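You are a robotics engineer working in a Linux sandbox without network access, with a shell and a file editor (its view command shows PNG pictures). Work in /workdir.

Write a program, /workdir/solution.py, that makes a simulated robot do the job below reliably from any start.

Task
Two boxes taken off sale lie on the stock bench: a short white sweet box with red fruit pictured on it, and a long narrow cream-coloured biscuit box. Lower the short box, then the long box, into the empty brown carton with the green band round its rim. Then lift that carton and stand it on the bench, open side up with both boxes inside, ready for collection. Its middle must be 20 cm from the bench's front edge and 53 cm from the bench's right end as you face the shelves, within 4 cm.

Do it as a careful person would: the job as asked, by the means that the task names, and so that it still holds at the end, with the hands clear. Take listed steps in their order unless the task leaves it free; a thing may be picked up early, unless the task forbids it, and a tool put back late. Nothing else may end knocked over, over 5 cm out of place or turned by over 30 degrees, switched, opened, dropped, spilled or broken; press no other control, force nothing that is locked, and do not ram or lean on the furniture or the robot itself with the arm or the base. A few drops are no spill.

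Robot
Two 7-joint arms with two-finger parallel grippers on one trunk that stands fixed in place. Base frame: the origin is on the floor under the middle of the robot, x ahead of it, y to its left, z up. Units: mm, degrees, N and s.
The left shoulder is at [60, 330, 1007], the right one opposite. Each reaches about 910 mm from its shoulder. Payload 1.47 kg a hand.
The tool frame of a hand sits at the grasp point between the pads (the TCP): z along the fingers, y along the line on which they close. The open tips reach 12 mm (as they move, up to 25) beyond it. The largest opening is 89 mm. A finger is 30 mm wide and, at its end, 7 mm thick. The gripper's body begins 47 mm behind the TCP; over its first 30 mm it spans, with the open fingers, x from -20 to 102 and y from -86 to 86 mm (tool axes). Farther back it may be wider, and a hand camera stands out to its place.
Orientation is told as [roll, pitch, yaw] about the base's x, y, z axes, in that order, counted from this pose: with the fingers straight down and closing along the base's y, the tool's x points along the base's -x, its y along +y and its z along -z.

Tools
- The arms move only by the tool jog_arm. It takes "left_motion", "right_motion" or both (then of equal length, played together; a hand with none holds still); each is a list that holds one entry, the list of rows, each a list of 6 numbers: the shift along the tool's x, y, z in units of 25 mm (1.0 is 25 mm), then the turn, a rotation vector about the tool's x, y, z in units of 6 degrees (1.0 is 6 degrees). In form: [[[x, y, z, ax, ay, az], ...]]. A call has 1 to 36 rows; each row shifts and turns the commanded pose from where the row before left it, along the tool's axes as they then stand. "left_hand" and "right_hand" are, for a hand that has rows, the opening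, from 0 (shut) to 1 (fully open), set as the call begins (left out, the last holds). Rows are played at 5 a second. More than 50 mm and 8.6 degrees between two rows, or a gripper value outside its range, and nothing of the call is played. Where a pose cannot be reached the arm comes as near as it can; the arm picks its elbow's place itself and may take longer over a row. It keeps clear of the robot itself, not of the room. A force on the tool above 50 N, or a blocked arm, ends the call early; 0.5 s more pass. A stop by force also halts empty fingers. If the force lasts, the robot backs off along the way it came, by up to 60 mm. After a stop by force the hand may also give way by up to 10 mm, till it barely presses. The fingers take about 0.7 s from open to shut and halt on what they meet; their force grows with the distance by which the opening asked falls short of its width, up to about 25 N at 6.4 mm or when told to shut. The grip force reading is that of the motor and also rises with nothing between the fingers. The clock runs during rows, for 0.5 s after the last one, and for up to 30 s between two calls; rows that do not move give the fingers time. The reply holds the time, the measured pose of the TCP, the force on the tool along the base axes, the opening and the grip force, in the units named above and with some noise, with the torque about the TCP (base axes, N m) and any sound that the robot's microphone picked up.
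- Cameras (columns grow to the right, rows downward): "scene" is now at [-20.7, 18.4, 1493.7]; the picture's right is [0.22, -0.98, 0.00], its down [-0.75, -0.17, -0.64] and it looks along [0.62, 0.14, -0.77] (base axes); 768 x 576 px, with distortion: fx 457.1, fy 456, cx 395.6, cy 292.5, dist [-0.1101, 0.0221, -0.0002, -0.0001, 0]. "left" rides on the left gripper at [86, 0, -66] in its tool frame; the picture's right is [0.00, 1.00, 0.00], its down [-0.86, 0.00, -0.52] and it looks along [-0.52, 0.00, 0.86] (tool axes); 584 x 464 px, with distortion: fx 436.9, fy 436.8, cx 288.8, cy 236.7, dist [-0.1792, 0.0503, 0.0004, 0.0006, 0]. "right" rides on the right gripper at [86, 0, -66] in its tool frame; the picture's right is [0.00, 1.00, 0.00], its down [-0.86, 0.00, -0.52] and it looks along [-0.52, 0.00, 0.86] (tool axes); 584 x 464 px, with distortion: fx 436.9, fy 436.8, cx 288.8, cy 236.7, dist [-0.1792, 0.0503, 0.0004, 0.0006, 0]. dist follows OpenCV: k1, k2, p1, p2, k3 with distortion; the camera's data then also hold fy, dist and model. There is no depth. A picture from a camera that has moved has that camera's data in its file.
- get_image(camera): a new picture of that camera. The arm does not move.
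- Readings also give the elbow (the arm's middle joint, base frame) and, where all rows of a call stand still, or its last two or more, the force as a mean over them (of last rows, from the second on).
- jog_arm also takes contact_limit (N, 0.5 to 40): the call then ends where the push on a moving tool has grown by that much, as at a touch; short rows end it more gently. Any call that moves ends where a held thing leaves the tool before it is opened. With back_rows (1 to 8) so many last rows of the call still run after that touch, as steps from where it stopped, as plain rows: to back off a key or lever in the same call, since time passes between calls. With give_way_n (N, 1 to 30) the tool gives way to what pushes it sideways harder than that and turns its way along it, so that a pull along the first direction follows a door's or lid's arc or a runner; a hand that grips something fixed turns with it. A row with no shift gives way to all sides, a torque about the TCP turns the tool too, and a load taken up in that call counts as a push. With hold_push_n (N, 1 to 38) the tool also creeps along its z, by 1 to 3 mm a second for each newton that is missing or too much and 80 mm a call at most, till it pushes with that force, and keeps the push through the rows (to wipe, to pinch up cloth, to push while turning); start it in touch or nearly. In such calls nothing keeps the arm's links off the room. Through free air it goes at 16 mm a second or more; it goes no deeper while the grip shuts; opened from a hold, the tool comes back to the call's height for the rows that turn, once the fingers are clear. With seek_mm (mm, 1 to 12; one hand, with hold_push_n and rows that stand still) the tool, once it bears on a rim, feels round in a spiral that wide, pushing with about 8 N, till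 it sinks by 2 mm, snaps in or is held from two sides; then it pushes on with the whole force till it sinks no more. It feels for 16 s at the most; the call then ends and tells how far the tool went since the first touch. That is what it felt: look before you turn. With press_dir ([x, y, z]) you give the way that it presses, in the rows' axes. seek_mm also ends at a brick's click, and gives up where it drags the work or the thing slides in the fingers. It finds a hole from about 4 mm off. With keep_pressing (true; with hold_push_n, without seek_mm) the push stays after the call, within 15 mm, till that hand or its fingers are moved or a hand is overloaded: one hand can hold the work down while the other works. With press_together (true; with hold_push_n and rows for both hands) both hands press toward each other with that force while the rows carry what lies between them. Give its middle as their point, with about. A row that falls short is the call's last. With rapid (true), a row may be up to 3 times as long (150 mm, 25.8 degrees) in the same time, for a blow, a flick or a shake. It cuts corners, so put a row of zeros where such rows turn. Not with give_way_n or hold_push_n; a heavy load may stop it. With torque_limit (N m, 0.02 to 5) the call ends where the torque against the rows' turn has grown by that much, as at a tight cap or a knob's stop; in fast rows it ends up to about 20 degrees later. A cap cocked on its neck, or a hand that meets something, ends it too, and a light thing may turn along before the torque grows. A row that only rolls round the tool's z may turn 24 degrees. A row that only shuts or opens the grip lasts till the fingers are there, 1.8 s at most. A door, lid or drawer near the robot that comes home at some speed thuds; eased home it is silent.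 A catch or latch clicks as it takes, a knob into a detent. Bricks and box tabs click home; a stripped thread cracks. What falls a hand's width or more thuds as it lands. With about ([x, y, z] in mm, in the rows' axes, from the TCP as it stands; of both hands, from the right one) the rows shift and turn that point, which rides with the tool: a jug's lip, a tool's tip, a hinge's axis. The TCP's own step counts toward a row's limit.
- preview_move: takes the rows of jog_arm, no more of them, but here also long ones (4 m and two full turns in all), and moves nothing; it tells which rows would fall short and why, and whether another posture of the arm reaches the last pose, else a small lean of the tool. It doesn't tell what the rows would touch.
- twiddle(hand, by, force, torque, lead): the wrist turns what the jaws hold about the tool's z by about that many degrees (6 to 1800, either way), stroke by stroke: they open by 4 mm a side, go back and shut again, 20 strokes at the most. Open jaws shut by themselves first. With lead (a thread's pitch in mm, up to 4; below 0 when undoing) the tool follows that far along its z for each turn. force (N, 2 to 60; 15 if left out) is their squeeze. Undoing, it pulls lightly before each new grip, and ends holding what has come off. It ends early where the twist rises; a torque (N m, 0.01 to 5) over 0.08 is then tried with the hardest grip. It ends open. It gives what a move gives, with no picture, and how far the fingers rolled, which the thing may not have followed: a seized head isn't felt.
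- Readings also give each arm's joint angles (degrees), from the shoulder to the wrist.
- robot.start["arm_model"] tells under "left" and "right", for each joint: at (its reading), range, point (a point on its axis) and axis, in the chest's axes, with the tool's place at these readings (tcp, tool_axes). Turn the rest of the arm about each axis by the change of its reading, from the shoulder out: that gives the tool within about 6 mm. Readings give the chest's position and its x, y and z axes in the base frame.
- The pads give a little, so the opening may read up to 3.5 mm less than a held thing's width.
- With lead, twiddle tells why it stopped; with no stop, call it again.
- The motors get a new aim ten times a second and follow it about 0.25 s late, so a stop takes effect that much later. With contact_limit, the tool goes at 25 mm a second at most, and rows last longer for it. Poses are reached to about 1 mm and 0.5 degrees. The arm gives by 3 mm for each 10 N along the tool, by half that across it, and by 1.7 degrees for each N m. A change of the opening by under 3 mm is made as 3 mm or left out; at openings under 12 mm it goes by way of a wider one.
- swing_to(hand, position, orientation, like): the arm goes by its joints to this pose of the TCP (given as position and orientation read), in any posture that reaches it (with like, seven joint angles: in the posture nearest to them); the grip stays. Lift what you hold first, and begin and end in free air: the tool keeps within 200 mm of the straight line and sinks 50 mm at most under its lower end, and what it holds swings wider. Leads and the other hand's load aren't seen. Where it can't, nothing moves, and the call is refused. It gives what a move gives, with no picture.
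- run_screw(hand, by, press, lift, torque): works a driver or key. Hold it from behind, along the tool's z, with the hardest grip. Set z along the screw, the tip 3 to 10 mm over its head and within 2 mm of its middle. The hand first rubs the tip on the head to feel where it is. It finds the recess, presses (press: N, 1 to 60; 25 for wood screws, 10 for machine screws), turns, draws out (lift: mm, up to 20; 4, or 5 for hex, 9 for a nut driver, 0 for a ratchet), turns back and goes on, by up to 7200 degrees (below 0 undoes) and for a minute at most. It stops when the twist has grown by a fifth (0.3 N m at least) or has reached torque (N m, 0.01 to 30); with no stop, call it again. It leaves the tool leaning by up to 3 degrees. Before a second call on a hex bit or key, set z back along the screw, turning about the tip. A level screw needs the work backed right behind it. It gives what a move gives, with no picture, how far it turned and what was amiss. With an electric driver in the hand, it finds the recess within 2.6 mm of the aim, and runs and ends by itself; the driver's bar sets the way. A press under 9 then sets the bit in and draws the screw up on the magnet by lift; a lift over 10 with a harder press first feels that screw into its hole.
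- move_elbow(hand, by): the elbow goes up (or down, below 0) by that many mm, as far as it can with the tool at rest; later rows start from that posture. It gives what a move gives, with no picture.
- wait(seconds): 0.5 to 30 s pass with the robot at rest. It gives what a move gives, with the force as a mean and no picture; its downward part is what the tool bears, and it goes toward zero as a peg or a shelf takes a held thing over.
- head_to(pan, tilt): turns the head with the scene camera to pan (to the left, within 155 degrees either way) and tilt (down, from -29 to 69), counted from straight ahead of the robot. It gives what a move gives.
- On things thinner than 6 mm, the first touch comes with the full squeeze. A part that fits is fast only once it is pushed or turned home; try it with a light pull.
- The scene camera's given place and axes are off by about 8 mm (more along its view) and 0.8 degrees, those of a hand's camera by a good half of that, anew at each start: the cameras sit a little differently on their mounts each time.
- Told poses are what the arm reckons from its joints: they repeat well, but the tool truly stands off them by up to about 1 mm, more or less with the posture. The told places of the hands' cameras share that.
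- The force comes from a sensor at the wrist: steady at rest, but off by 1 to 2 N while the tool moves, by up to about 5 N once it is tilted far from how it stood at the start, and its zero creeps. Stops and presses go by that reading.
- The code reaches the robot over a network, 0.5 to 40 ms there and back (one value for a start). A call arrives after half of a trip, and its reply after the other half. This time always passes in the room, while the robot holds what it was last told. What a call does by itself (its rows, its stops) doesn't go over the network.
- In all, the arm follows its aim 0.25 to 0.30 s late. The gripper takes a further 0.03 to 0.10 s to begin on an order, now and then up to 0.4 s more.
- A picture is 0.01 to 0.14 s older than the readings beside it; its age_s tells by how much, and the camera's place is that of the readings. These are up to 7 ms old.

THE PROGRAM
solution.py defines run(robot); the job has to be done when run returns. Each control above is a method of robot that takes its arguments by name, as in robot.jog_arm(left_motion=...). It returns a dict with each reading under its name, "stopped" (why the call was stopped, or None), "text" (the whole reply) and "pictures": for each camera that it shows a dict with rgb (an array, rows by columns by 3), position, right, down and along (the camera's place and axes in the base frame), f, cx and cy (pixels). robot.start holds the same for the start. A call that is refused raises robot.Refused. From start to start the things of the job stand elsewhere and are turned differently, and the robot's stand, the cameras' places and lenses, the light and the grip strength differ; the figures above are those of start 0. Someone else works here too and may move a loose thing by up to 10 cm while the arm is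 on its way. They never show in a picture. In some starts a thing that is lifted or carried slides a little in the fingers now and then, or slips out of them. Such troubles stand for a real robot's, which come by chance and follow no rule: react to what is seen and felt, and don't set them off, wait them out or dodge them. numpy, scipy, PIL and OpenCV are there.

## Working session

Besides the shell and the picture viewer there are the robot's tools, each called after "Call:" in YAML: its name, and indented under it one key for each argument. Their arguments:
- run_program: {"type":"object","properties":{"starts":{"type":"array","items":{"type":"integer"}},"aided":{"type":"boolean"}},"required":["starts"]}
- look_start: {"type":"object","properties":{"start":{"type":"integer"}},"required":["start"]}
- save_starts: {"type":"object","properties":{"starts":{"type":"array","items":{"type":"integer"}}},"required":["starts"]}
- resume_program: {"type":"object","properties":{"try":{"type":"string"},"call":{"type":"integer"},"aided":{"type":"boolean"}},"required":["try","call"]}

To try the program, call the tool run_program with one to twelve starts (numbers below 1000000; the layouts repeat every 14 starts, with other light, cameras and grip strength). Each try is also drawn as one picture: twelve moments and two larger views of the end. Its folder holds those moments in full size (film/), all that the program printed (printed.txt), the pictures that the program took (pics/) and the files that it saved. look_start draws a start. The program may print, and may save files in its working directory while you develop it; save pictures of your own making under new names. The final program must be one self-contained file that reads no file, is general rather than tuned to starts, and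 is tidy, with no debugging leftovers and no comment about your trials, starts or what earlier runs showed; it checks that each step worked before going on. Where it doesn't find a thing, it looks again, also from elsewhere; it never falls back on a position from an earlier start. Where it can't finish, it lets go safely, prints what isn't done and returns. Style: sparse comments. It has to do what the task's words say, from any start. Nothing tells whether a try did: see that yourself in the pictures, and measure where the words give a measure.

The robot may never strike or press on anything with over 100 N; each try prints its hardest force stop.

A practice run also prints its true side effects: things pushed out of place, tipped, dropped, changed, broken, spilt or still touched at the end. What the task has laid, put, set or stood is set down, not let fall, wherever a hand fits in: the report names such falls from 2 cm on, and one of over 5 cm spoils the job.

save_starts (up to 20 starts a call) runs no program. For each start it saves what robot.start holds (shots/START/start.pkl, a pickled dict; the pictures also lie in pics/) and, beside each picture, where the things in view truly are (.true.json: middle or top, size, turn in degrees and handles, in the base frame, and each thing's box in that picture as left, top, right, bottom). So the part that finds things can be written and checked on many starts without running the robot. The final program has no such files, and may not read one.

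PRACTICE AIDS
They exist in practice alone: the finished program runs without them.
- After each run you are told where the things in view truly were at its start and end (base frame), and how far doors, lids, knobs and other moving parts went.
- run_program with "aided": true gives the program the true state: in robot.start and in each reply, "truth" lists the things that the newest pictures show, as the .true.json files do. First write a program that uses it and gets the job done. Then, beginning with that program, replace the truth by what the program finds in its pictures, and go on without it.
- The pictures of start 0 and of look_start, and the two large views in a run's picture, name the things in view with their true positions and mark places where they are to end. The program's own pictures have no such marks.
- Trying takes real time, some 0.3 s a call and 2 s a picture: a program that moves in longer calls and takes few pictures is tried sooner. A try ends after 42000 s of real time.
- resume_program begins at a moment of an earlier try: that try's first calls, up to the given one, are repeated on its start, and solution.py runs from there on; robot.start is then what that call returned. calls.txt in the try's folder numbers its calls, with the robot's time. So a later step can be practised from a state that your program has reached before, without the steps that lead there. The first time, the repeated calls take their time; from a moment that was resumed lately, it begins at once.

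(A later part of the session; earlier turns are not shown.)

```bash
cd /workdir && cat src/d_plan.py src/z_dev.py dev.py
```

```text
# ---------------------------------------------------------------- planning

PITCHES, SHIFTS = (0.0, -8.0, 8.0, 15.0, 22.0, 30.0, 38.0), (0.0, -10.0, 10.0, -20.0, 20.0)
ROLLS = (0.0, -7.0, 7.0, -14.0, 14.0, -21.0, 21.0, -28.0, 28.0)
GRIP_DEPTH, SQUEEZE, PICK_PLAY, RELEASE_PLAY = 13.0, 7.0, 22.0, 12.0
RIM_DEPTH, RIM_OPENING, LIFT = 27.0, 52.0, 65.0


def risk(clearance):
    return 100.0 * np.exp(-np.clip(clearance, -25, 80) / 7.0)


def repeat_risk(tried, p, R):
    """Keeps a plan away from poses that have been used before, and so have failed."""
    return sum(30.0 * ((norm(p - p0) < 8) & (dot(R[..., 0], R0[:, 0]) > 0.995)) for p0, R0 in tried)


def box_corners(size):
    return np.stack(grid(np.linspace(-0.5, 0.5, 7), (-0.5, 0.5), (-0.5, 0.5)), 1) * size


def held_pose(size, pitch, shift, depth=GRIP_DEPTH):
    """Middle and axes, in the tool's frame, of a level box gripped shift mm beyond its middle."""
    R = np.swapaxes(tool_axes(0.0, pitch), -1, -2)
    return apply(R, np.stack(np.broadcast_arrays(-shift, 0.0, depth - size[2] / 2), -1)), R


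def tool_poses(middles, yaws, held):
    """Tool poses that bring a held box to lie level at these places."""
    R = about(Z, yaws) @ np.swapaxes(held[1], -1, -2)
    return middles - apply(R, held[0]), R


def carried(p, R, load):
    """Points fixed in the tool's frame, in the base frame."""
    return p[..., None, :] + load @ np.swapaxes(R, -1, -2)


def aloft(hand, p, R, load, height=RIM_Z + 30.0):
    """The pose above p at which the fingers and their load clear the carton's rim."""
    p = np.array(p, float)
    p[..., 2] = height + 40
    for _ in range(3):
        lean = leaned(hand, p, R)
        p[..., 2] += height - carried(p, lean, load)[..., 2].min(-1)
    return p, leaned(hand, p, R)


def column(hand, p, R, load, shares):
    """Poses on the way straight up from p till the load is above the rim, leaning where the reach demands."""
    top = aloft(hand, p, R, load)[0]
    ps = p + np.multiply.outer(shares, top - p)
    return ps, leaned(hand, ps, R)


def room_in(carton, points):
    """Distance of points to the carton's walls and the flaps that hang inside them, from within or from above."""
    local = carton.local(points)
    above = local[..., 2] - carton.size[2] / 2
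    inward = (carton.size[:2] / 2 - WALL - np.abs(local[..., :2])).min(-1) - FLAP_LEAN * np.clip(-above / FLAP_LENGTH, 0, 1)
    return np.where((inward > 0) & (above > 0), np.hypot(inward, above), np.maximum(inward, above))


class Clutter:
    """Unknown things on the bench, each taken as solid down to the bench."""

    def __init__(self, points):
        self.points = points
        tops = np.where(points[:, 2] > BENCH_Z + 170, np.maximum(points[:, 2], BENCH_Z + 380), points[:, 2])
        solid = [np.c_[points[tops >= z, :2], np.full((tops >= z).sum(), z)] for z in np.arange(BENCH_Z + 10, BENCH_Z + 400, 10)]
        solid = np.unique(np.round(np.vstack(solid + [points, [(0, 0, 0)]]) / 5) * 5, axis=0)
        self.tree = cKDTree(solid)

    def distance(self, points):
        return np.minimum(self.tree.query(points, distance_upper_bound=100)[0], 100)


def bench_risk(hand, p, R, load, width, obstacles):
    """Risk of going down to these poses on the bench and up again with the load."""
    ps, Rs = column(hand, p, R, load, np.array([0, 0.2, 0.45, 0.7, 1]))
    centres, radii = robot_balls(hand, ps, Rs, width)
    cost = risk(2.0 * (centres[0, ..., 2] - radii - BENCH_Z).min(-1) + 12)
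    for obstacle in obstacles:
        cost = cost + risk((obstacle.distance(centres) - radii).min((0, -1)))
        cost = cost + risk(obstacle.distance(carried(ps[1:], Rs[1:], load)).min((0, -1)) + 10)
    return np.where(reachable(hand, p, R) & reachable(hand, ps, Rs).all(0), cost, np.inf)


def pick_options(hand, box, obstacles, tried):
    """For each pitch and shift of the grip: its least risk, the pose and opening that have it, and the box in the hand."""
    pitch, shift, flip, roll = grid(PITCHES, SHIFTS, (0.0, 180.0), ROLLS)
    depth = GRIP_DEPTH - 0.2 * np.abs(roll)
    opening = np.minimum(box.size[1] + PICK_PLAY + 0.35 * np.abs(roll), FULL_OPEN)
    along = apply(about(Z, box.yaw + flip), X)
    rolled = turn(along * roll[:, None])
    R = rolled @ tool_axes(box.yaw + flip, pitch)
    p = box.p + along * shift[:, None] + rolled[..., 2] * (box.size[2] / 2 - depth)[:, None]
    middle, axes = held_pose(box.size, pitch, shift, depth)
    cost = 0.8 * np.abs(roll) + 0.15 * np.abs(pitch) + 0.04 * shift ** 2 + repeat_risk(tried, p, R)
    for width in np.unique(opening):
        k = opening == width
        cost[k] += bench_risk(hand, p[k], R[k], carried(middle[k], axes[k], box_corners(box.size)), width, obstacles)
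    best = cost.reshape(-1, 2 * len(ROLLS)).argmin(1) + np.arange(0, len(cost), 2 * len(ROLLS))
    return cost[best], [(p[k], R[k], opening[k], Block(box.name, box.size, middle[k], axes[k])) for k in best]


def spare_spot(hand, held, around, obstacles, bench, tried):
    """The tool pose that lays a held box on a free part of the bench from which it is easy to pick up."""
    x, y, yaws = grid(*[np.arange(-200, 201, 40.0)] * 2, np.arange(0, 360, 30.0))
    middles = np.c_[around[0] + x, around[1] + y, np.full(len(x), BENCH_Z + held.size[2] / 2)]
    corners = box_corners(held.size)
    outline = carried(middles, about(Z, yaws), corners)
    cost = 0.03 * np.hypot(x, y) + risk((bench.size[:2] / 2 - np.abs(bench.local(outline)[..., :2])).min((1, 2)) - 10)
    for obstacle in obstacles:
        cost += risk(obstacle.distance(outline).min(-1) - 25)
    near = np.argsort(cost)[:500]
    middles, yaws, cost = middles[near], yaws[near], cost[near]
    for hold, weight in ((held_pose(held.size, 0.0, 0.0), 0.5), ((held.p, held.R), 1.0)):
        p, R = tool_poses(middles, yaws, hold)
        cost += weight * np.minimum(bench_risk(hand, p, R, carried(*hold, corners), held.size[1] + PICK_PLAY, obstacles), 500)
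    k = (cost + repeat_risk(tried, p, R)).argmin()
    return p[k], R[k]


def spots_in(carton, size, step, inside=()):
    """Middles and headings for a box that lies along the carton's walls, on its floor or on another box."""
    middles, yaws = [], []
    for k in range(4):
        half = (carton.size[:2] / 2 - WALL)[::1 if k % 2 == 0 else -1]
        rooms = min(half[0] - size[0] / 2 - 8, 26), half[1] - 76
        u, v = grid(*[np.arange(-(room // step), room // step + 1) * step for room in rooms])
        middles.append(carton.p * [1, 1, 0] + np.c_[u, v, np.full(len(u), FLOOR_Z + size[2] / 2)] @ about(Z, carton.yaw + 90 * k).T)
        yaws.append(np.full(len(u), carton.yaw + 90.0 * k))
    middles = np.vstack(middles)
    for box in inside:
        middles[(np.abs(box.local(middles)[:, :2]) < box.size[:2] / 2 - 12).all(1), 2] += box.size[2]
    return middles, np.concatenate(yaws)


def lowering_risk(hand, size, held, middles, yaws, carton):
    """Risk of lowering a held box to these spots in the carton."""
    p, R = tool_poses(middles, yaws, held)
    load = carried(*held, box_corners(size))
    cost, k = np.full(len(p), np.inf), reachable(hand, p, R)
    if k.any():
        ps, Rs = column(hand, p[k], R[k], load, np.array([0, 0.25, 0.5, 0.7, 0.87, 1]))
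        centres, radii = robot_balls(hand, ps, Rs, size[1] + RELEASE_PLAY)
        total = risk((room_in(carton, centres) - radii).min((0, -1)) + 3)
        total += risk(room_in(carton, carried(ps, Rs, load)).min((0, -1)) + 6)
        total += 0.15 * np.degrees(np.arccos(np.clip(dot(Rs[-1, ..., 2], R[k, :, 2]), -1, 1)))
        cost[k] = np.where(reachable(hand, ps, Rs).all(0), total, np.inf)
    return cost


def placement_table(hand, size, middles, yaws, carton):
    """Risk of lowering the box, for each pitch and shift of the grip and each spot."""
    return np.array([lowering_risk(hand, size, held_pose(size, pitch, shift), middles, yaws, carton)
                     for pitch, shift in zip(*grid(PITCHES, SHIFTS))])


def neighbour_risk(size, middles, yaws, neighbour):
    """Risk that a box set down at these spots, or the fingers beside it, meet a box that lies there already."""
    fingers = np.stack(grid((-40, 0, 40), np.array([-1, 1]) * (size[1] / 2 + RELEASE_PLAY / 2 + 12), [0.0]), 1)
    points = carried(middles, about(Z, yaws), np.vstack([fingers, box_corners(size) * [1, 1, 0]]))
    return np.minimum(risk(neighbour.distance(points).min(-1)), 400) + 1.5 * (middles[:, 2] - FLOOR_Z - size[2] / 2)


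def later_risk(size, middles, yaws, carton, hand, later_size):
    """For a first box at each of these spots, the least risk that is left for the box still to come."""
    spots, headings = spots_in(carton, later_size, 12.0)
    best = np.minimum(placement_table(hand, later_size, spots, headings, carton).min(0), 150)
    return np.array([(best + neighbour_risk(later_size, spots, headings, Block("", size, middle, about(Z, yaw)))).min()
                     for middle, yaw in zip(middles, yaws)])


def rim_grips(carton, goal, clutter, tried):
    """Poses of both hands on opposite walls and the carton's turn, such that the whole carry is within reach."""
    best = (np.inf, None, None)
    for quarter in range(4):
        yaw = wrap(carton.yaw + 90 * quarter)
        if abs(yaw) > 75:
            continue
        half = carton.size[:2][::1 if quarter % 2 == 0 else -1] / 2
        places = np.linspace(45 - half[0], half[0] - 45, 9)
        for spin in np.arange(-28.0, 29.0, 7.0):
            stages = [(carton.p + t * (goal - carton.p) * [1, 1, 0] + Z * up, yaw + t * spin)
                      for t, up in ((0, 0), (0, LIFT), (0.33, LIFT), (0.67, LIFT), (1, LIFT), (1, 0))]
            options = {}
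            for hand, side in SIDE.items():
                place, pitch = grid(places, np.arange(0.0, 41.0, 5.0))
                height = carton.size[2] / 2 - RIM_DEPTH + 0.3 * pitch
                local = np.c_[place, np.full(len(place), side * (half[1] - WALL / 2)), height]
                poses = [(middle + local @ about(Z, angle).T, tool_axes(angle, pitch)) for middle, angle in stages]
                span = np.max([np.where(reachable(hand, p, R), posture(hand, p, R)[3], np.inf) for p, R in poses], 0)
                cost = 0.2 * pitch + 0.08 * np.abs(place) + 0.3 * np.maximum(span - MAX_SPAN + 20, 0)
                cost = (cost + 0.2 * repeat_risk(tried, *poses[0])).reshape(len(places), -1)
                k = cost.argmin(1) + np.arange(len(places)) * cost.shape[1]
                options[hand] = cost.min(1), poses[0][0][k], poses[0][1][k]
            cost = options["left"][0][:, None] + options["right"][0] + 0.25 * np.abs(places[:, None] + places) + 0.15 * abs(spin)
            if len(clutter.points):
                cost += risk(min(Block("", carton.size, middle, about(Z, angle - 90 * quarter)).distance(clutter.points).min()
                                 for middle, angle in stages[2:])).clip(0, 40)
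            i, j = np.unravel_index(cost.argmin(), cost.shape)
            if cost[i, j] < best[0]:
                best = cost[i, j], {hand: (options[hand][1][k], options[hand][2][k]) for hand, k in zip(SIDE, (i, j))}, spin
    return best

import pickle, time
np.set_printoptions(precision=1, suppress=True, linewidth=200)
_N={'haw sweet box':SHORT,'cream biscuit box':LONG,'green-banded carton':CARTON}
_LOG=[];_T={};_F=[None]
def say(*a): print(*a,file=_F[0],flush=True)
class Spy:
    def __init__(s,r): s.r=r; s.start=r.start; s.Refused=r.Refused; s.n=0; s.t=0
    def __getattr__(s,k):
        def f(**kw):
            out=getattr(s.r,k)(**kw); s.n+=1; s.t=out.get('time_s',s.t)
            for x in out.get('truth') or []:
                if x['name'] in _N: _T[_N[x['name']]]=x
            if k=='jog_arm':
                hs=[h for h in SIDE if h+'_motion' in kw]
                say('    #%d t%.1f'%(s.n,s.t),*['%s %s %s w%.1f g%.1f F%s'%(h[0],out[h+'_position'],out[h+'_orientation'],out[h+'_width'],out[h+'_gripper_force'],out[h+'_wrist_force']) for h in hs],(out['stopped'] or '')[:72],*[l for l in out['text'].split('\n') if 'sound' in l or 'hear' in l or 'short' in l or 'thud' in l])
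            return out
        return f
def _pack(x):
    if isinstance(x,View): return ('View',x.camera,dict(rgb=cv2.imencode('.png',x.rgb)[1],position=x.told_p,right=x.told_R[:,0],down=x.told_R[:,1],along=x.told_R[:,2],f=x.focal[0],fy=x.focal[1],cx=x.centre[0],cy=x.centre[1],dist=x.dist),x.mount.copy(),x.hands)
    if isinstance(x,Block): return ('Block',x.name,x.size,x.p,x.R)
    if isinstance(x,(list,tuple)): return [_pack(y) for y in x]
    return x
def _err(b):
    t=_T.get(b.name)
    if t is None: return ''
    return 'err %s %.1f tilt %s'%(b.p-t['centre'],wrap(b.yaw-t.get('yaw',np.nan)-(0 if b.name==LONG else 90),180),t.get('tilt'))
def _note(self,*w):
    _LOG.append((self.robot.n,_pack(w),dict(_T),{k:_pack(v) for k,v in self.things.items()}))
    if w[0]=='find': say('find',w[1],'q%.2f'%w[3],*([] if w[2] is None else [w[2].p,'%.1f'%w[2].yaw,_err(w[2])]),'views',len(w[4]))
    elif w[0]=='held': say('held',w[1].p,'->',w[2].p,turn_of(w[2].R@w[1].R.T),'q%.2f'%w[4],_err(w[3]))
    elif w[0]=='inside': say('inside',w[1],*([None] if w[2] is None else [w[2].size,w[2].p,'%.1f'%w[2].yaw,_err(w[2])]))
    elif w[0]=='clutter': say('clutter',len(w[1]))
    elif w[0]=='rim': say('rim',w[1],w[2],w[3] and {h:(p,round(float(np.degrees(np.arccos(min(1,-R[2,2])))))) for h,(p,R) in w[3].items()})
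    else: say(*[('%.1f'%x if isinstance(x,float) else x) for x in w if not(isinstance(x,list) and x and isinstance(x[0],View))])
Job.note=_note
_run=run
def run(robot):
    _F[0]=open('trace.txt','w'); t=time.process_time()
    try: _run(Spy(robot))
    finally:
        say('cpu',time.process_time()-t); pickle.dump(_LOG,open('log.pkl','wb'))
import pickle, glob, time, numpy as np, cv2
import util
def load_src(*names):
    g={}
    exec(compile(''.join(open(f'src/{n}.py').read() for n in names),'S','exec'),g); return g
NAMES={'haw sweet box':'sweet box','cream biscuit box':'biscuit box','green-banded carton':'carton'}
def survey(G,path):
    L=pickle.load(open(path,'rb')); mounts={c:np.zeros(6) for c in('left','right','scene')}; V={};T={}
    for t,c,p,s,tr in L:
        hands={h:(np.array(s[h+'_position']),G['Rotation'].from_euler('xyz',s[h+'_orientation'],degrees=True).as_matrix()@G['FINGERS_DOWN'],s[h+'_width']) for h in('left','right')}
        V[t,c]=G['View'](c,p,mounts[c],hands)
        for x in tr or []: T[NAMES.get(x['name'],x['name'])]=x
    return V,mounts,T
SURV=['runs/004_start10/log.pkl']+[f'runs/005_start{i}/log.pkl' for i in [0,1,2,3,4,5,6,7,8,9,11,12]]
def csurvey(G,path):
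    V,m,T=survey(G,path)
    for c,x in pickle.load(open('mounts.pkl','rb'))[path].items(): m[c][:]=x
    return V,m,T
def unpack(G,x):
    if isinstance(x,tuple) and x and isinstance(x[0],str) and x[0]=='View':
        p=dict(x[2]); p['rgb']=cv2.imdecode(p['rgb'],1); return G['View'](x[1],p,x[3],x[4])
    if isinstance(x,tuple) and x and isinstance(x[0],str) and x[0]=='Block': return G['Block'](*x[1:])
    if isinstance(x,list): return [unpack(G,y) for y in x]
    return x
def runlog(G,d): return [(n,unpack(G,w),T,{k:unpack(G,v) for k,v in th.items()}) for n,w,T,th in pickle.load(open(f'runs/{d}/log.pkl','rb'))]
def draw(G,v,blocks=(),pts=None,mask=False,size=(584,464)):
    im=np.clip(255*(v.rgb[:,:,::-1]/255.)**.8,0,255).astype(np.uint8)
    if mask:
        cs,_=cv2.findContours(v.free_of_robot(),cv2.RETR_LIST,cv2.CHAIN_APPROX_NONE); cv2.drawContours(im,cs,-1,(255,255,0),1)
    for b,col in zip(blocks,[(255,0,255),(0,255,0),(0,255,255),(0,0,255)]*3):
        if b is None: continue
        for e in G['edge_pieces'](b.size)[0]:
            P=b.world(e); p,R=v.pose()
            if ((P-p)@R[:,2]).min()>20: cv2.polylines(im,[np.round(v.project(P)*8).astype(np.int32)],False,col,1,cv2.LINE_AA,3)
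    if pts is not None and len(pts):
        cols=cv2.applyColorMap(np.clip((pts[:,2]-780)*255/300,0,255).astype(np.uint8)[:,None],cv2.COLORMAP_JET)[:,0]
        for q,c in zip(v.project(pts),cols): cv2.circle(im,(int(q[0]),int(q[1])),1,[int(k) for k in c],-1)
    return cv2.resize(im,size,interpolation=cv2.INTER_AREA)
def sheet(ims,cols=3,path='view/a.png'):
    ims=list(ims)+[np.zeros_like(ims[0])]*(-len(ims)%cols)
    cv2.imwrite(path,np.vstack([np.hstack(ims[i:i+cols]) for i in range(0,len(ims),cols)]))
ALL=('a_base','b_see','c_find','d_plan','e_job')
```

```bash
cd /workdir && cat src/e_job.py
```

```text
# ---------------------------------------------------------------- the job

def other(hand):
    return "left" if hand == "right" else "right"


def watch_pose(hand):
    """Out of the other arm's way, with the camera on the middle of the bench."""
    return np.array([460.0, 370.0 * SIDE[hand], 1260.0]), tool_axes(105.0 * SIDE[hand], -12.0)


def look_pose(hand, place, height=1400.0):
    """A pose with the hand's camera as nearly above a place on the bench as the arm allows."""
    out = np.r_[place[:2] - SHOULDER[hand][:2], 0]
    eye = SHOULDER[hand] * [1, 1, 0] + unit(out) * np.clip(norm(out) - 30, 470, 640) + Z * height
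    ahead = (place[:2] - eye[:2]) @ unit(out)[:2]
    R = tool_axes(heading(out), 31.0 + np.degrees(np.arctan2(ahead, height - BENCH_Z)).clip(-10, 20))
    return eye - R @ [86.0, 0.0, -66.0], R


class Job:
    def __init__(self, robot):
        self.robot, self.reading = robot, robot.start
        self.mounts = {camera: np.zeros(6) for camera in ("left", "right", "scene")}
        self.calibrated = self.lifted = False
        self.things = {}      # what stands on the bench
        self.packed = {}      # boxes in the carton, in the carton's frame
        self.holding = {}     # hand: its box, in the tool's frame
        self.on_rim = {}      # hand: the height at which it took the carton's rim
        self.taken_from = {}  # box: where it was last picked up
        self.regrips = {SHORT: 0, LONG: 0}
        self.tried = []
        self.clutter = Clutter(np.zeros((0, 3)))

    # ---- readings and moves

    def pose(self, hand):
        turned = Rotation.from_euler("xyz", self.reading[hand + "_orientation"], degrees=True).as_matrix()
        return np.array(self.reading[hand + "_position"], float), turned @ FINGERS_DOWN

    def width(self, hand):
        return float(self.reading[hand + "_width"])

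    def grip_force(self, hand):
        return float(self.reading[hand + "_gripper_force"])

    def view(self, camera, picture=None):
        picture = picture or self.robot.get_image(camera=camera)["pictures"][camera]
        return View(camera, picture, self.mounts[camera], {hand: (*self.pose(hand), self.width(hand)) for hand in SIDE})

    def views(self, *cameras):
        self.reading = self.robot.wait(seconds=0.5)
        return [self.view(camera) for camera in cameras]

    def play(self, rows, **options):
        """Plays the hands' rows together; tells why the arms were stopped, if they were."""
        count = max(map(len, rows.values()))
        for first in range(0, count, 36):
            motion = {hand + "_motion": [(r + [[0.0] * 6] * (count - len(r)))[first:first + 36]] for hand, r in rows.items()}
            self.reading = self.robot.jog_arm(**motion, **options)
            stopped = self.reading["stopped"]
            if stopped and "left the tool" in stopped:
                self.holding.clear()
                raise Mishap("the load slipped out of the fingers")
            if stopped:
                return stopped
        return None

    def follow(self, paths, **options):
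        return self.play({hand: rows_for(self.pose(hand), *path) for hand, path in paths.items()}, **options)

    def travel(self, paths, **options):
        """Follows paths that are meant to be free."""
        if self.follow(paths, **options):
            raise Mishap("something was in the way")
        for hand, (p, R) in paths.items():
            now = self.pose(hand)
            if norm(now[0] - p[-1]) > 10 or norm(turn_of(now[1].T @ R[-1])) > 5:
                raise Mishap(f"the {hand} arm fell short")

    def move(self, targets, **options):
        count = max(len(line(hand, self.pose(hand), end)[0]) for hand, end in targets.items())
        paths = {hand: line(hand, self.pose(hand), end, count=count) for hand, end in targets.items()}
        self.travel({hand: (p, leaned(hand, p, R)) for hand, (p, R) in paths.items()}, **options)

    def set_fingers(self, openings):
        self.play({hand: [[0.0] * 6] * 4 for hand in openings},
                  **{hand + "_hand": float(np.clip(w / FULL_OPEN, 0, 1)) for hand, w in openings.items()})

    def load(self, hand):
        """The lowest points of the hand or of what it holds, in the tool's frame."""
        box = self.holding.get(hand)
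        return np.stack(grid((-15, 15), (-52, 52), [25.0]), 1) if box is None else box.world(box_corners(box.size))

    def rise(self, *hands):
        """Takes the hands straight up, till they and their loads are above the carton's rim."""
        paths = {hand: column(hand, *self.pose(hand), self.load(hand), np.linspace(0, 1, 13)[1:] ** 1.3) for hand in hands}
        paths = {hand: path for hand, path in paths.items() if path[0][-1, 2] > self.pose(hand)[0][2] + 5}
        if paths:
            self.travel(paths)

    def cross(self, hand, p, R):
        """Goes to the place above p, keeping the hand and its load just above the carton's rim."""
        here = self.pose(hand)
        ps, Rs = line(hand, here, (np.r_[p[:2], here[0][2]], R), step=22.0, lag=1.5)
        self.travel({hand: aloft(hand, ps, Rs, self.load(hand))})

    def park(self, *hands):
        self.move({hand: watch_pose(hand) for hand in hands}, **{hand + "_hand": 1.0 for hand in hands})

    def clear_hands(self):
        """Sets down whatever is held, and takes both hands up and away."""
        if self.on_rim:
            self.set_carton_down()
        for hand in list(self.holding):
            self.set_aside(hand)
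        self.set_fingers({hand: max(self.width(hand), 66.0) for hand in SIDE})
        self.rise(*SIDE)
        self.park(*SIDE)

    # ---- looking

    def near_hand(self, place):
        return "left" if place[1] > self.things[CARTON].p[1] else "right"

    def inside(self):
        carton = self.things[CARTON]
        return [box.fixed_to(carton.p, carton.R) for box in self.packed.values()]

    def others(self, name):
        return [self.things[n] for n in (CARTON, SHORT, LONG) if n != name and n in self.things]

    def find(self, name, views, around=None, within=150.0):
        """Looks for a thing on the whole bench or round a place; tells how sure it is, and notes where it stands."""
        low, high = ((550, -300), (950, 250)) if name == BENCH else ((280, -800), (1020, 720))
        if around is not None:
            low, high = around[:2] - within, around[:2] + within
        last, size = self.things.get(name), SIZE[name]
        sizes = [size, (size[0], size[2], size[1])] if name in self.taken_from else [size]
        others = [thing for thing in self.others(name) if thing.name == CARTON]
        block, quality = search(name, sizes, views, low, high, others)
        needed = SURE
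        if last is not None:
            same, agreement, _ = fit_edges(views, last, others)
            if agreement > quality - 0.1 and norm(same.p - last.p) < 10:
                block, quality, needed = same, agreement, LIKELY
        self.note("find", name, block, quality, views)
        if quality < needed:
            return min(quality, LIKELY - 0.01)
        if last is not None and block.R[:, 0] @ last.R[:, 0] < 0:
            block = block.moved(np.array([0, 0, 0, 0, 0, 180.0]))
        self.things[name] = block
        return quality

    def refind(self, name, views):
        if self.find(name, views, self.things[name].p) < LIKELY:
            raise Mishap(f"the {name} is not where it was")

    def confirm(self, name, views, play):
        """Makes sure that a thing still stands where the plan has it."""
        last = self.things[name]
        quality = self.find(name, views, last.p)
        corners = box_corners(last.size)
        if quality < 0.35 or norm(self.things[name].world(corners) - last.world(corners)).max() > play:
            raise Mishap(f"the {name} has been moved")
        self.things[name] = last

    def survey(self):
        """Looks over the bench from several sides, and finds all that is still to be dealt with."""
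        first = [self.view(camera, picture) for camera, picture in self.robot.start["pictures"].items()]
        self.reading = self.robot.head_to(pan=-4, tilt=48)
        views = []
        for x, y, z, yaw, pitch in ((470, 230, 1250, -100, 8), (540, 320, 1280, 0, 33)):
            self.move({hand: (np.array([x, s * y, z], float), tool_axes(s * yaw, pitch)) for hand, s in SIDE.items()})
            views += self.views("left", "right")
        self.park(*SIDE)
        views += self.views("left", "right", "scene")
        if not self.calibrated:
            calibrate(first + views, self.mounts)
            self.calibrated = True
        for name in (CARTON, BENCH, SHORT, LONG):
            lost = name in self.taken_from and name not in self.things
            if name in self.packed or (lost and self.look_in(name)):
                continue
            if self.find(name, views) < LIKELY and not self.look_around(name, views):
                raise GiveUp(f"the {name} is nowhere to be seen")

    def look_around(self, name, views):
        """Looks for a thing from above each part of the bench in turn."""
        closer = []
        for hand in ("left", "right") if name == LONG else ("right", "left"):
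            for x, y in ((560, 380), (850, 380), (800, 0)):
                place = np.array([x, y * SIDE[hand]], float)
                self.move({hand: look_pose(hand, place)})
                self.reading = self.robot.head_to(pan=float(heading(place)), tilt=45)
                closer += self.views(hand, "scene")
                found = (self.find(name, views + closer) if name == BENCH else self.find(name, closer[-2:], place, 300.0)) >= LIKELY
                if found:
                    break
            self.park(hand)
            self.reading = self.robot.head_to(pan=-4, tilt=48)
            if found:
                return True
        return False

    def look_in(self, name, hand=None, expected=None):
        """Looks into the carton from above, and notes the box as packed if it lies there."""
        hand = hand or ("left" if self.things[CARTON].p[1] > 0 else "right")
        self.move({hand: look_pose(hand, self.things[CARTON].p)})
        views = self.views(hand, "scene", other(hand))
        self.park(hand)
        self.refind(CARTON, views)
        carton = self.things[CARTON]
        box = pale_block(name, views[0], carton, self.inside())
        if box is None and expected is not None and fit_edges(views[:1], expected, [carton] + self.inside())[1] > 0.65:
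            box = expected
        self.note("inside", name, box, views)
        if box is not None:
            self.packed[name] = box.seen_from(carton.p, carton.R)
        return box is not None

    def inspect(self, name, hand):
        """Looks at a box and its surroundings from above."""
        p, R = look_pose(hand, self.things[name].p)
        views = []
        for offset in ((0, 0, 0), (-70, 0, 0), (-25, 70 * SIDE[hand], 0)):
            self.move({hand: (p + offset, R)})
            views += self.views(hand)
        wide = self.views("scene", other(hand))
        self.refind(CARTON, views[-1:] + wide)
        self.refind(name, views + wide)
        points = np.vstack([self.clutter.points, clutter_points(views)])
        for thing in self.others(BENCH):
            points = points[thing.distance(points) > 16]
        self.clutter = Clutter(points[cKDTree(points).query_ball_point(points, 14, return_length=True) >= 8])
        self.note("clutter", self.clutter.points, views)

    # ---- boxes

    def company_risk(self, name, size, middles, yaws):
        """Risk at these spots from the box that lies in the carton already, or for the one still to come."""
        cost = sum(neighbour_risk(size, middles, yaws, box) for box in self.inside())
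        if name == SHORT:
            later = self.things[LONG]
            cost += later_risk(size, middles, yaws, self.things[CARTON], self.near_hand(later.p), later.size)
        return cost

    def plan_pick(self, name, hand):
        """The best grip, its risk, and the risk of lowering from which on a new grip is the better way."""
        box, carton = self.things[name], self.things[CARTON]
        cost, grips = pick_options(hand, box, [self.clutter] + self.others(name), self.tried)
        middles, yaws = spots_in(carton, box.size, 12.0, self.inside())
        lowering = (placement_table(hand, box.size, middles, yaws, carton) + self.company_risk(name, box.size, middles, yaws)).min(1)
        limit = lowering.min() + 60.0
        total = cost + np.minimum(lowering, limit + 15.0)
        k = total.argmin()
        self.note("plan", hand, cost[k], lowering[k], limit, [a[k] for a in grid(PITCHES, SHIFTS)], grips[k][2])
        return total[k], hand, grips[k], limit

    def pick(self, name, hand, p, R, opening, held):
        ps, Rs = column(hand, p, R, held.world(box_corners(held.size)), np.linspace(1, 0, 16))
        self.tried.append((p, R))
        self.move({hand: (ps[0] + 30 * Z, Rs[0])}, **{hand + "_hand": float(opening / FULL_OPEN)})
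        self.travel({hand: (ps[:12], Rs[:12])}, contact_limit=5.0)
        self.confirm(name, self.views(hand, "scene"), 9.0)
        self.travel({hand: (ps[12:], Rs[12:])}, contact_limit=3.0)
        self.set_fingers({hand: held.size[1] - SQUEEZE})
        if self.grip_force(hand) < 3.0:
            self.set_fingers({hand: held.size[1] - SQUEEZE - 3.0})
        if self.grip_force(hand) < 1.2:
            raise Mishap(f"the fingers missed the {name}")
        self.holding[hand] = held
        self.taken_from[name] = self.things.pop(name).p
        self.rise(hand)

    def check_hold(self, hand, views):
        """Sees how the box sits in the fingers now, and firms a grip that has grown slack."""
        held, tool = self.holding[hand], self.pose(hand)
        box, quality = fit_held(views, held.fixed_to(*tool), tool)
        self.note("held", held, box.seen_from(*tool), box, quality, views)
        if quality > LIKELY:
            self.holding[hand] = box.seen_from(*tool)
        if self.grip_force(hand) < 2.2 and self.width(hand) > held.size[1] - SQUEEZE - 2.0:
            self.set_fingers({hand: held.size[1] - SQUEEZE - 4.0})
        if quality <= LIKELY and self.grip_force(hand) < 0.6:
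            del self.holding[hand]
            raise Mishap(f"the {held.name} slipped out of the fingers")

    def put_down(self, hand, p, R):
        """Lowers the box toward the tool pose p, R till it bears on something; tells how far above its place it stays."""
        held = self.holding[hand]
        level = held.fixed_to(p, R).p[2]
        ps, Rs = column(hand, p, R, self.load(hand), np.linspace(1, -0.04, 16))
        self.tried.append((p, R))
        if not self.follow({hand: (ps[:12], Rs[:12])}, contact_limit=4.0):
            self.follow({hand: (ps[12:], Rs[12:])}, contact_limit=2.5)
        gap = self.pose(hand)[0][2] - p[2]
        if 8 < gap < 80:
            self.check_hold(hand, self.views(hand))
            box = self.holding[hand].fixed_to(*self.pose(hand))
            gap = box.p[2] - level
            if gap > 5 and box.world(box_corners(box.size))[:, 2].min() < level - box.size[2] / 2 + 8:
                here = self.pose(hand)
                self.follow({hand: line(hand, here, (here[0] - gap * Z, here[1]), step=8.0)}, contact_limit=3.0)
                gap -= here[0][2] - self.pose(hand)[0][2]
        self.note("down", gap, self.pose(hand)[0] - p)
        return gap

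    def release(self, hand):
        """Lets go of the box and takes the hand up; tells where the box lies."""
        box = self.holding.pop(hand).fixed_to(*self.pose(hand))
        self.set_fingers({hand: box.size[1] + RELEASE_PLAY})
        self.rise(hand)
        return box

    def set_aside(self, hand):
        """Lays the held box back on the bench."""
        held = self.holding[hand]
        self.rise(hand)
        obstacles = [self.clutter] + self.others(held.name)
        p, R = spare_spot(hand, held, self.taken_from[held.name], obstacles, self.things[BENCH], self.tried)
        self.cross(hand, p, R)
        if self.put_down(hand, p, R) > 45:
            raise Mishap(f"the {held.name} did not go down on the bench")
        self.release(hand)

    def best_spot(self, hand):
        """The least risk of lowering the held box into the carton, and the tool pose that has it."""
        held, carton = self.holding[hand], self.things[CARTON]
        middles, yaws = spots_in(carton, held.size, 6.0, self.inside())
        p, R = tool_poses(middles, yaws, (held.p, held.R))
        here = self.pose(hand)
        cost = lowering_risk(hand, held.size, (held.p, held.R), middles, yaws, carton)
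        cost += self.company_risk(held.name, held.size, middles, yaws)
        detour = 0.04 * np.abs(split_axes(hand, p, R)[1] - split_axes(hand, *here)[1]) + 0.02 * norm((p - here[0])[:, :2])
        k = (cost + detour + repeat_risk(self.tried, p, R)).argmin()
        self.note("spot", cost[k], carton.local(middles[k]), wrap(yaws[k] - carton.yaw))
        return cost[k], p[k], R[k]

    def lower(self, name, hand, limit):
        """Carries the held box over the carton, looks again, and sets it down inside."""
        for attempt in range(6):
            cost, p, R = self.best_spot(hand)
            if cost > (limit if self.regrips[name] < 2 else 2000):
                self.regrips[name] += 1
                raise Mishap(f"the {name} needs a better grip")
            close = attempt > 0 and norm((p - self.pose(hand)[0])[:2]) < 30
            self.cross(hand, p, R)
            if close:
                if self.put_down(hand, p, R) < 18:
                    return self.release(hand)
                self.rise(hand)
            views = self.views(hand, "scene", other(hand))
            self.check_hold(hand, views)
            self.refind(CARTON, views)
        raise Mishap(f"the {name} did not go down into the carton")

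    def pack(self, name):
        near = self.near_hand(self.things[name].p)
        self.inspect(name, near)
        plan = self.plan_pick(name, near)
        if plan[0] > 150:
            plan = min(plan, self.plan_pick(name, other(near)), key=lambda option: option[0])
        cost, hand, grip, limit = plan
        if not np.isfinite(cost):
            raise GiveUp(f"the {name} is out of reach")
        if hand != near:
            self.park(near)
        self.pick(name, hand, *grip)
        box = self.lower(name, hand, limit)
        if not self.look_in(name, hand, box):
            raise Mishap(f"the {name} is not to be seen in the carton")

    # ---- carton

    def goal(self):
        bench = self.things[BENCH]
        return bench.world([GOAL_FROM_FRONT - bench.size[0] / 2, GOAL_FROM_RIGHT - bench.size[1] / 2, 0])

    def take_rim(self, grips):
        self.tried += grips.values()
        self.move({hand: (p + 90 * Z, R) for hand, (p, R) in grips.items()}, **{h + "_hand": RIM_OPENING / FULL_OPEN for h in SIDE})
        self.confirm(CARTON, self.views("left", "right", "scene"), 15.0)
        self.move(grips, contact_limit=4.0)
        self.confirm(CARTON, self.views("scene"), 20.0)
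        self.set_fingers({hand: 0.0 for hand in SIDE})
        if min(map(self.width, SIDE)) < 4:
            raise Mishap("the fingers missed the carton's rim")
        self.on_rim = {hand: self.pose(hand)[0][2] for hand in SIDE}

    def set_carton_down(self):
        """Lowers the carton till it bears on the bench, then each side that may still hang, and lets go."""
        for hands, limit in ((SIDE, 6.0), (["left"], 8.0), (["right"], 8.0)):
            poses = {hand: self.pose(hand) for hand in hands if self.width(hand) > 4}
            paths = {hand: line(hand, (p, R), (np.r_[p[:2], self.on_rim[hand] - 5], R), count=6)
                     for hand, (p, R) in poses.items() if p[2] > self.on_rim[hand] + 3}
            if paths:
                self.follow(paths, contact_limit=limit)
        self.note("down", [self.pose(hand)[0][2] - self.on_rim[hand] for hand in SIDE])
        self.on_rim = {}
        self.set_fingers({hand: RIM_OPENING for hand in SIDE})

    def carry(self):
        """Lifts the carton by two opposite walls and stands it at the goal, or as far that way as one grip reaches."""
        carton = self.things[CARTON]
        for share in (1.0, 0.6, 0.3):
            shift = share * (self.goal() - carton.p) * [1, 1, 0]
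            cost, grips, spin = rim_grips(carton, carton.p + shift, self.clutter, self.tried)
            if grips:
                break
        else:
            raise GiveUp("the carton is out of reach")
        self.note("rim", cost, spin, grips)
        self.take_rim(grips)
        start = {hand: self.pose(hand) for hand in SIDE}
        rising = LIFT * np.array([0.06, 0.2, 0.4, 0.62, 0.82, 0.95, 1])
        onward = (1 - np.cos(np.linspace(0, np.pi, int(norm(shift) / 14 + abs(spin) / 4) + 5)[1:])) / 2
        for shares, heights in ((0 * rising, rising), (onward, LIFT + 0 * onward)):
            spun, middles = about(Z, spin * shares), carton.p + np.outer(shares, shift) + np.outer(heights, Z)
            self.travel({hand: (middles + spun @ (p - carton.p), spun @ R) for hand, (p, R) in start.items()})
            if min(map(self.width, SIDE)) < 4:
                raise Mishap("the carton slipped out of the fingers")
        self.set_carton_down()
        self.things[CARTON] = Block(CARTON, carton.size, carton.p + shift, about(Z, spin) @ carton.R)
        self.lifted = True
        self.rise(*SIDE)
        self.park(*SIDE)

    def deliver(self):
        for _ in range(5):
            self.refind(CARTON, self.views("left", "right", "scene"))
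            if self.lifted and norm((self.things[CARTON].p - self.goal())[:2]) < 18:
                return
            self.carry()
        raise GiveUp("the carton does not come to stand at its place")

    # ---- the whole

    def work(self):
        for attempt in range(12):
            try:
                if attempt:
                    self.clear_hands()
                self.survey()
                for name in (SHORT, LONG):
                    if name not in self.packed:
                        self.pack(name)
                return self.deliver()
            except (Mishap, self.robot.Refused) as trouble:
                print("Looking again:", trouble)
                self.note("mishap", str(trouble))
        raise GiveUp("too much went wrong")

    def let_go(self):
        for _ in range(3):
            try:
                return self.clear_hands()
            except (Mishap, self.robot.Refused) as trouble:
                print("While letting go:", trouble)

    def note(self, *what):
        pass


def run(robot):
    job = Job(robot)
    try:
        job.work()
        print("Done: both boxes lie in the carton, and it stands ready for collection.")
    except GiveUp as reason:
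        job.let_go()
        left = [f"the {name} is not in the carton" for name in (SHORT, LONG) if name not in job.packed]
        print(f"Not done ({reason}):", "; ".join(left + ["the carton does not stand at its place"]))
```

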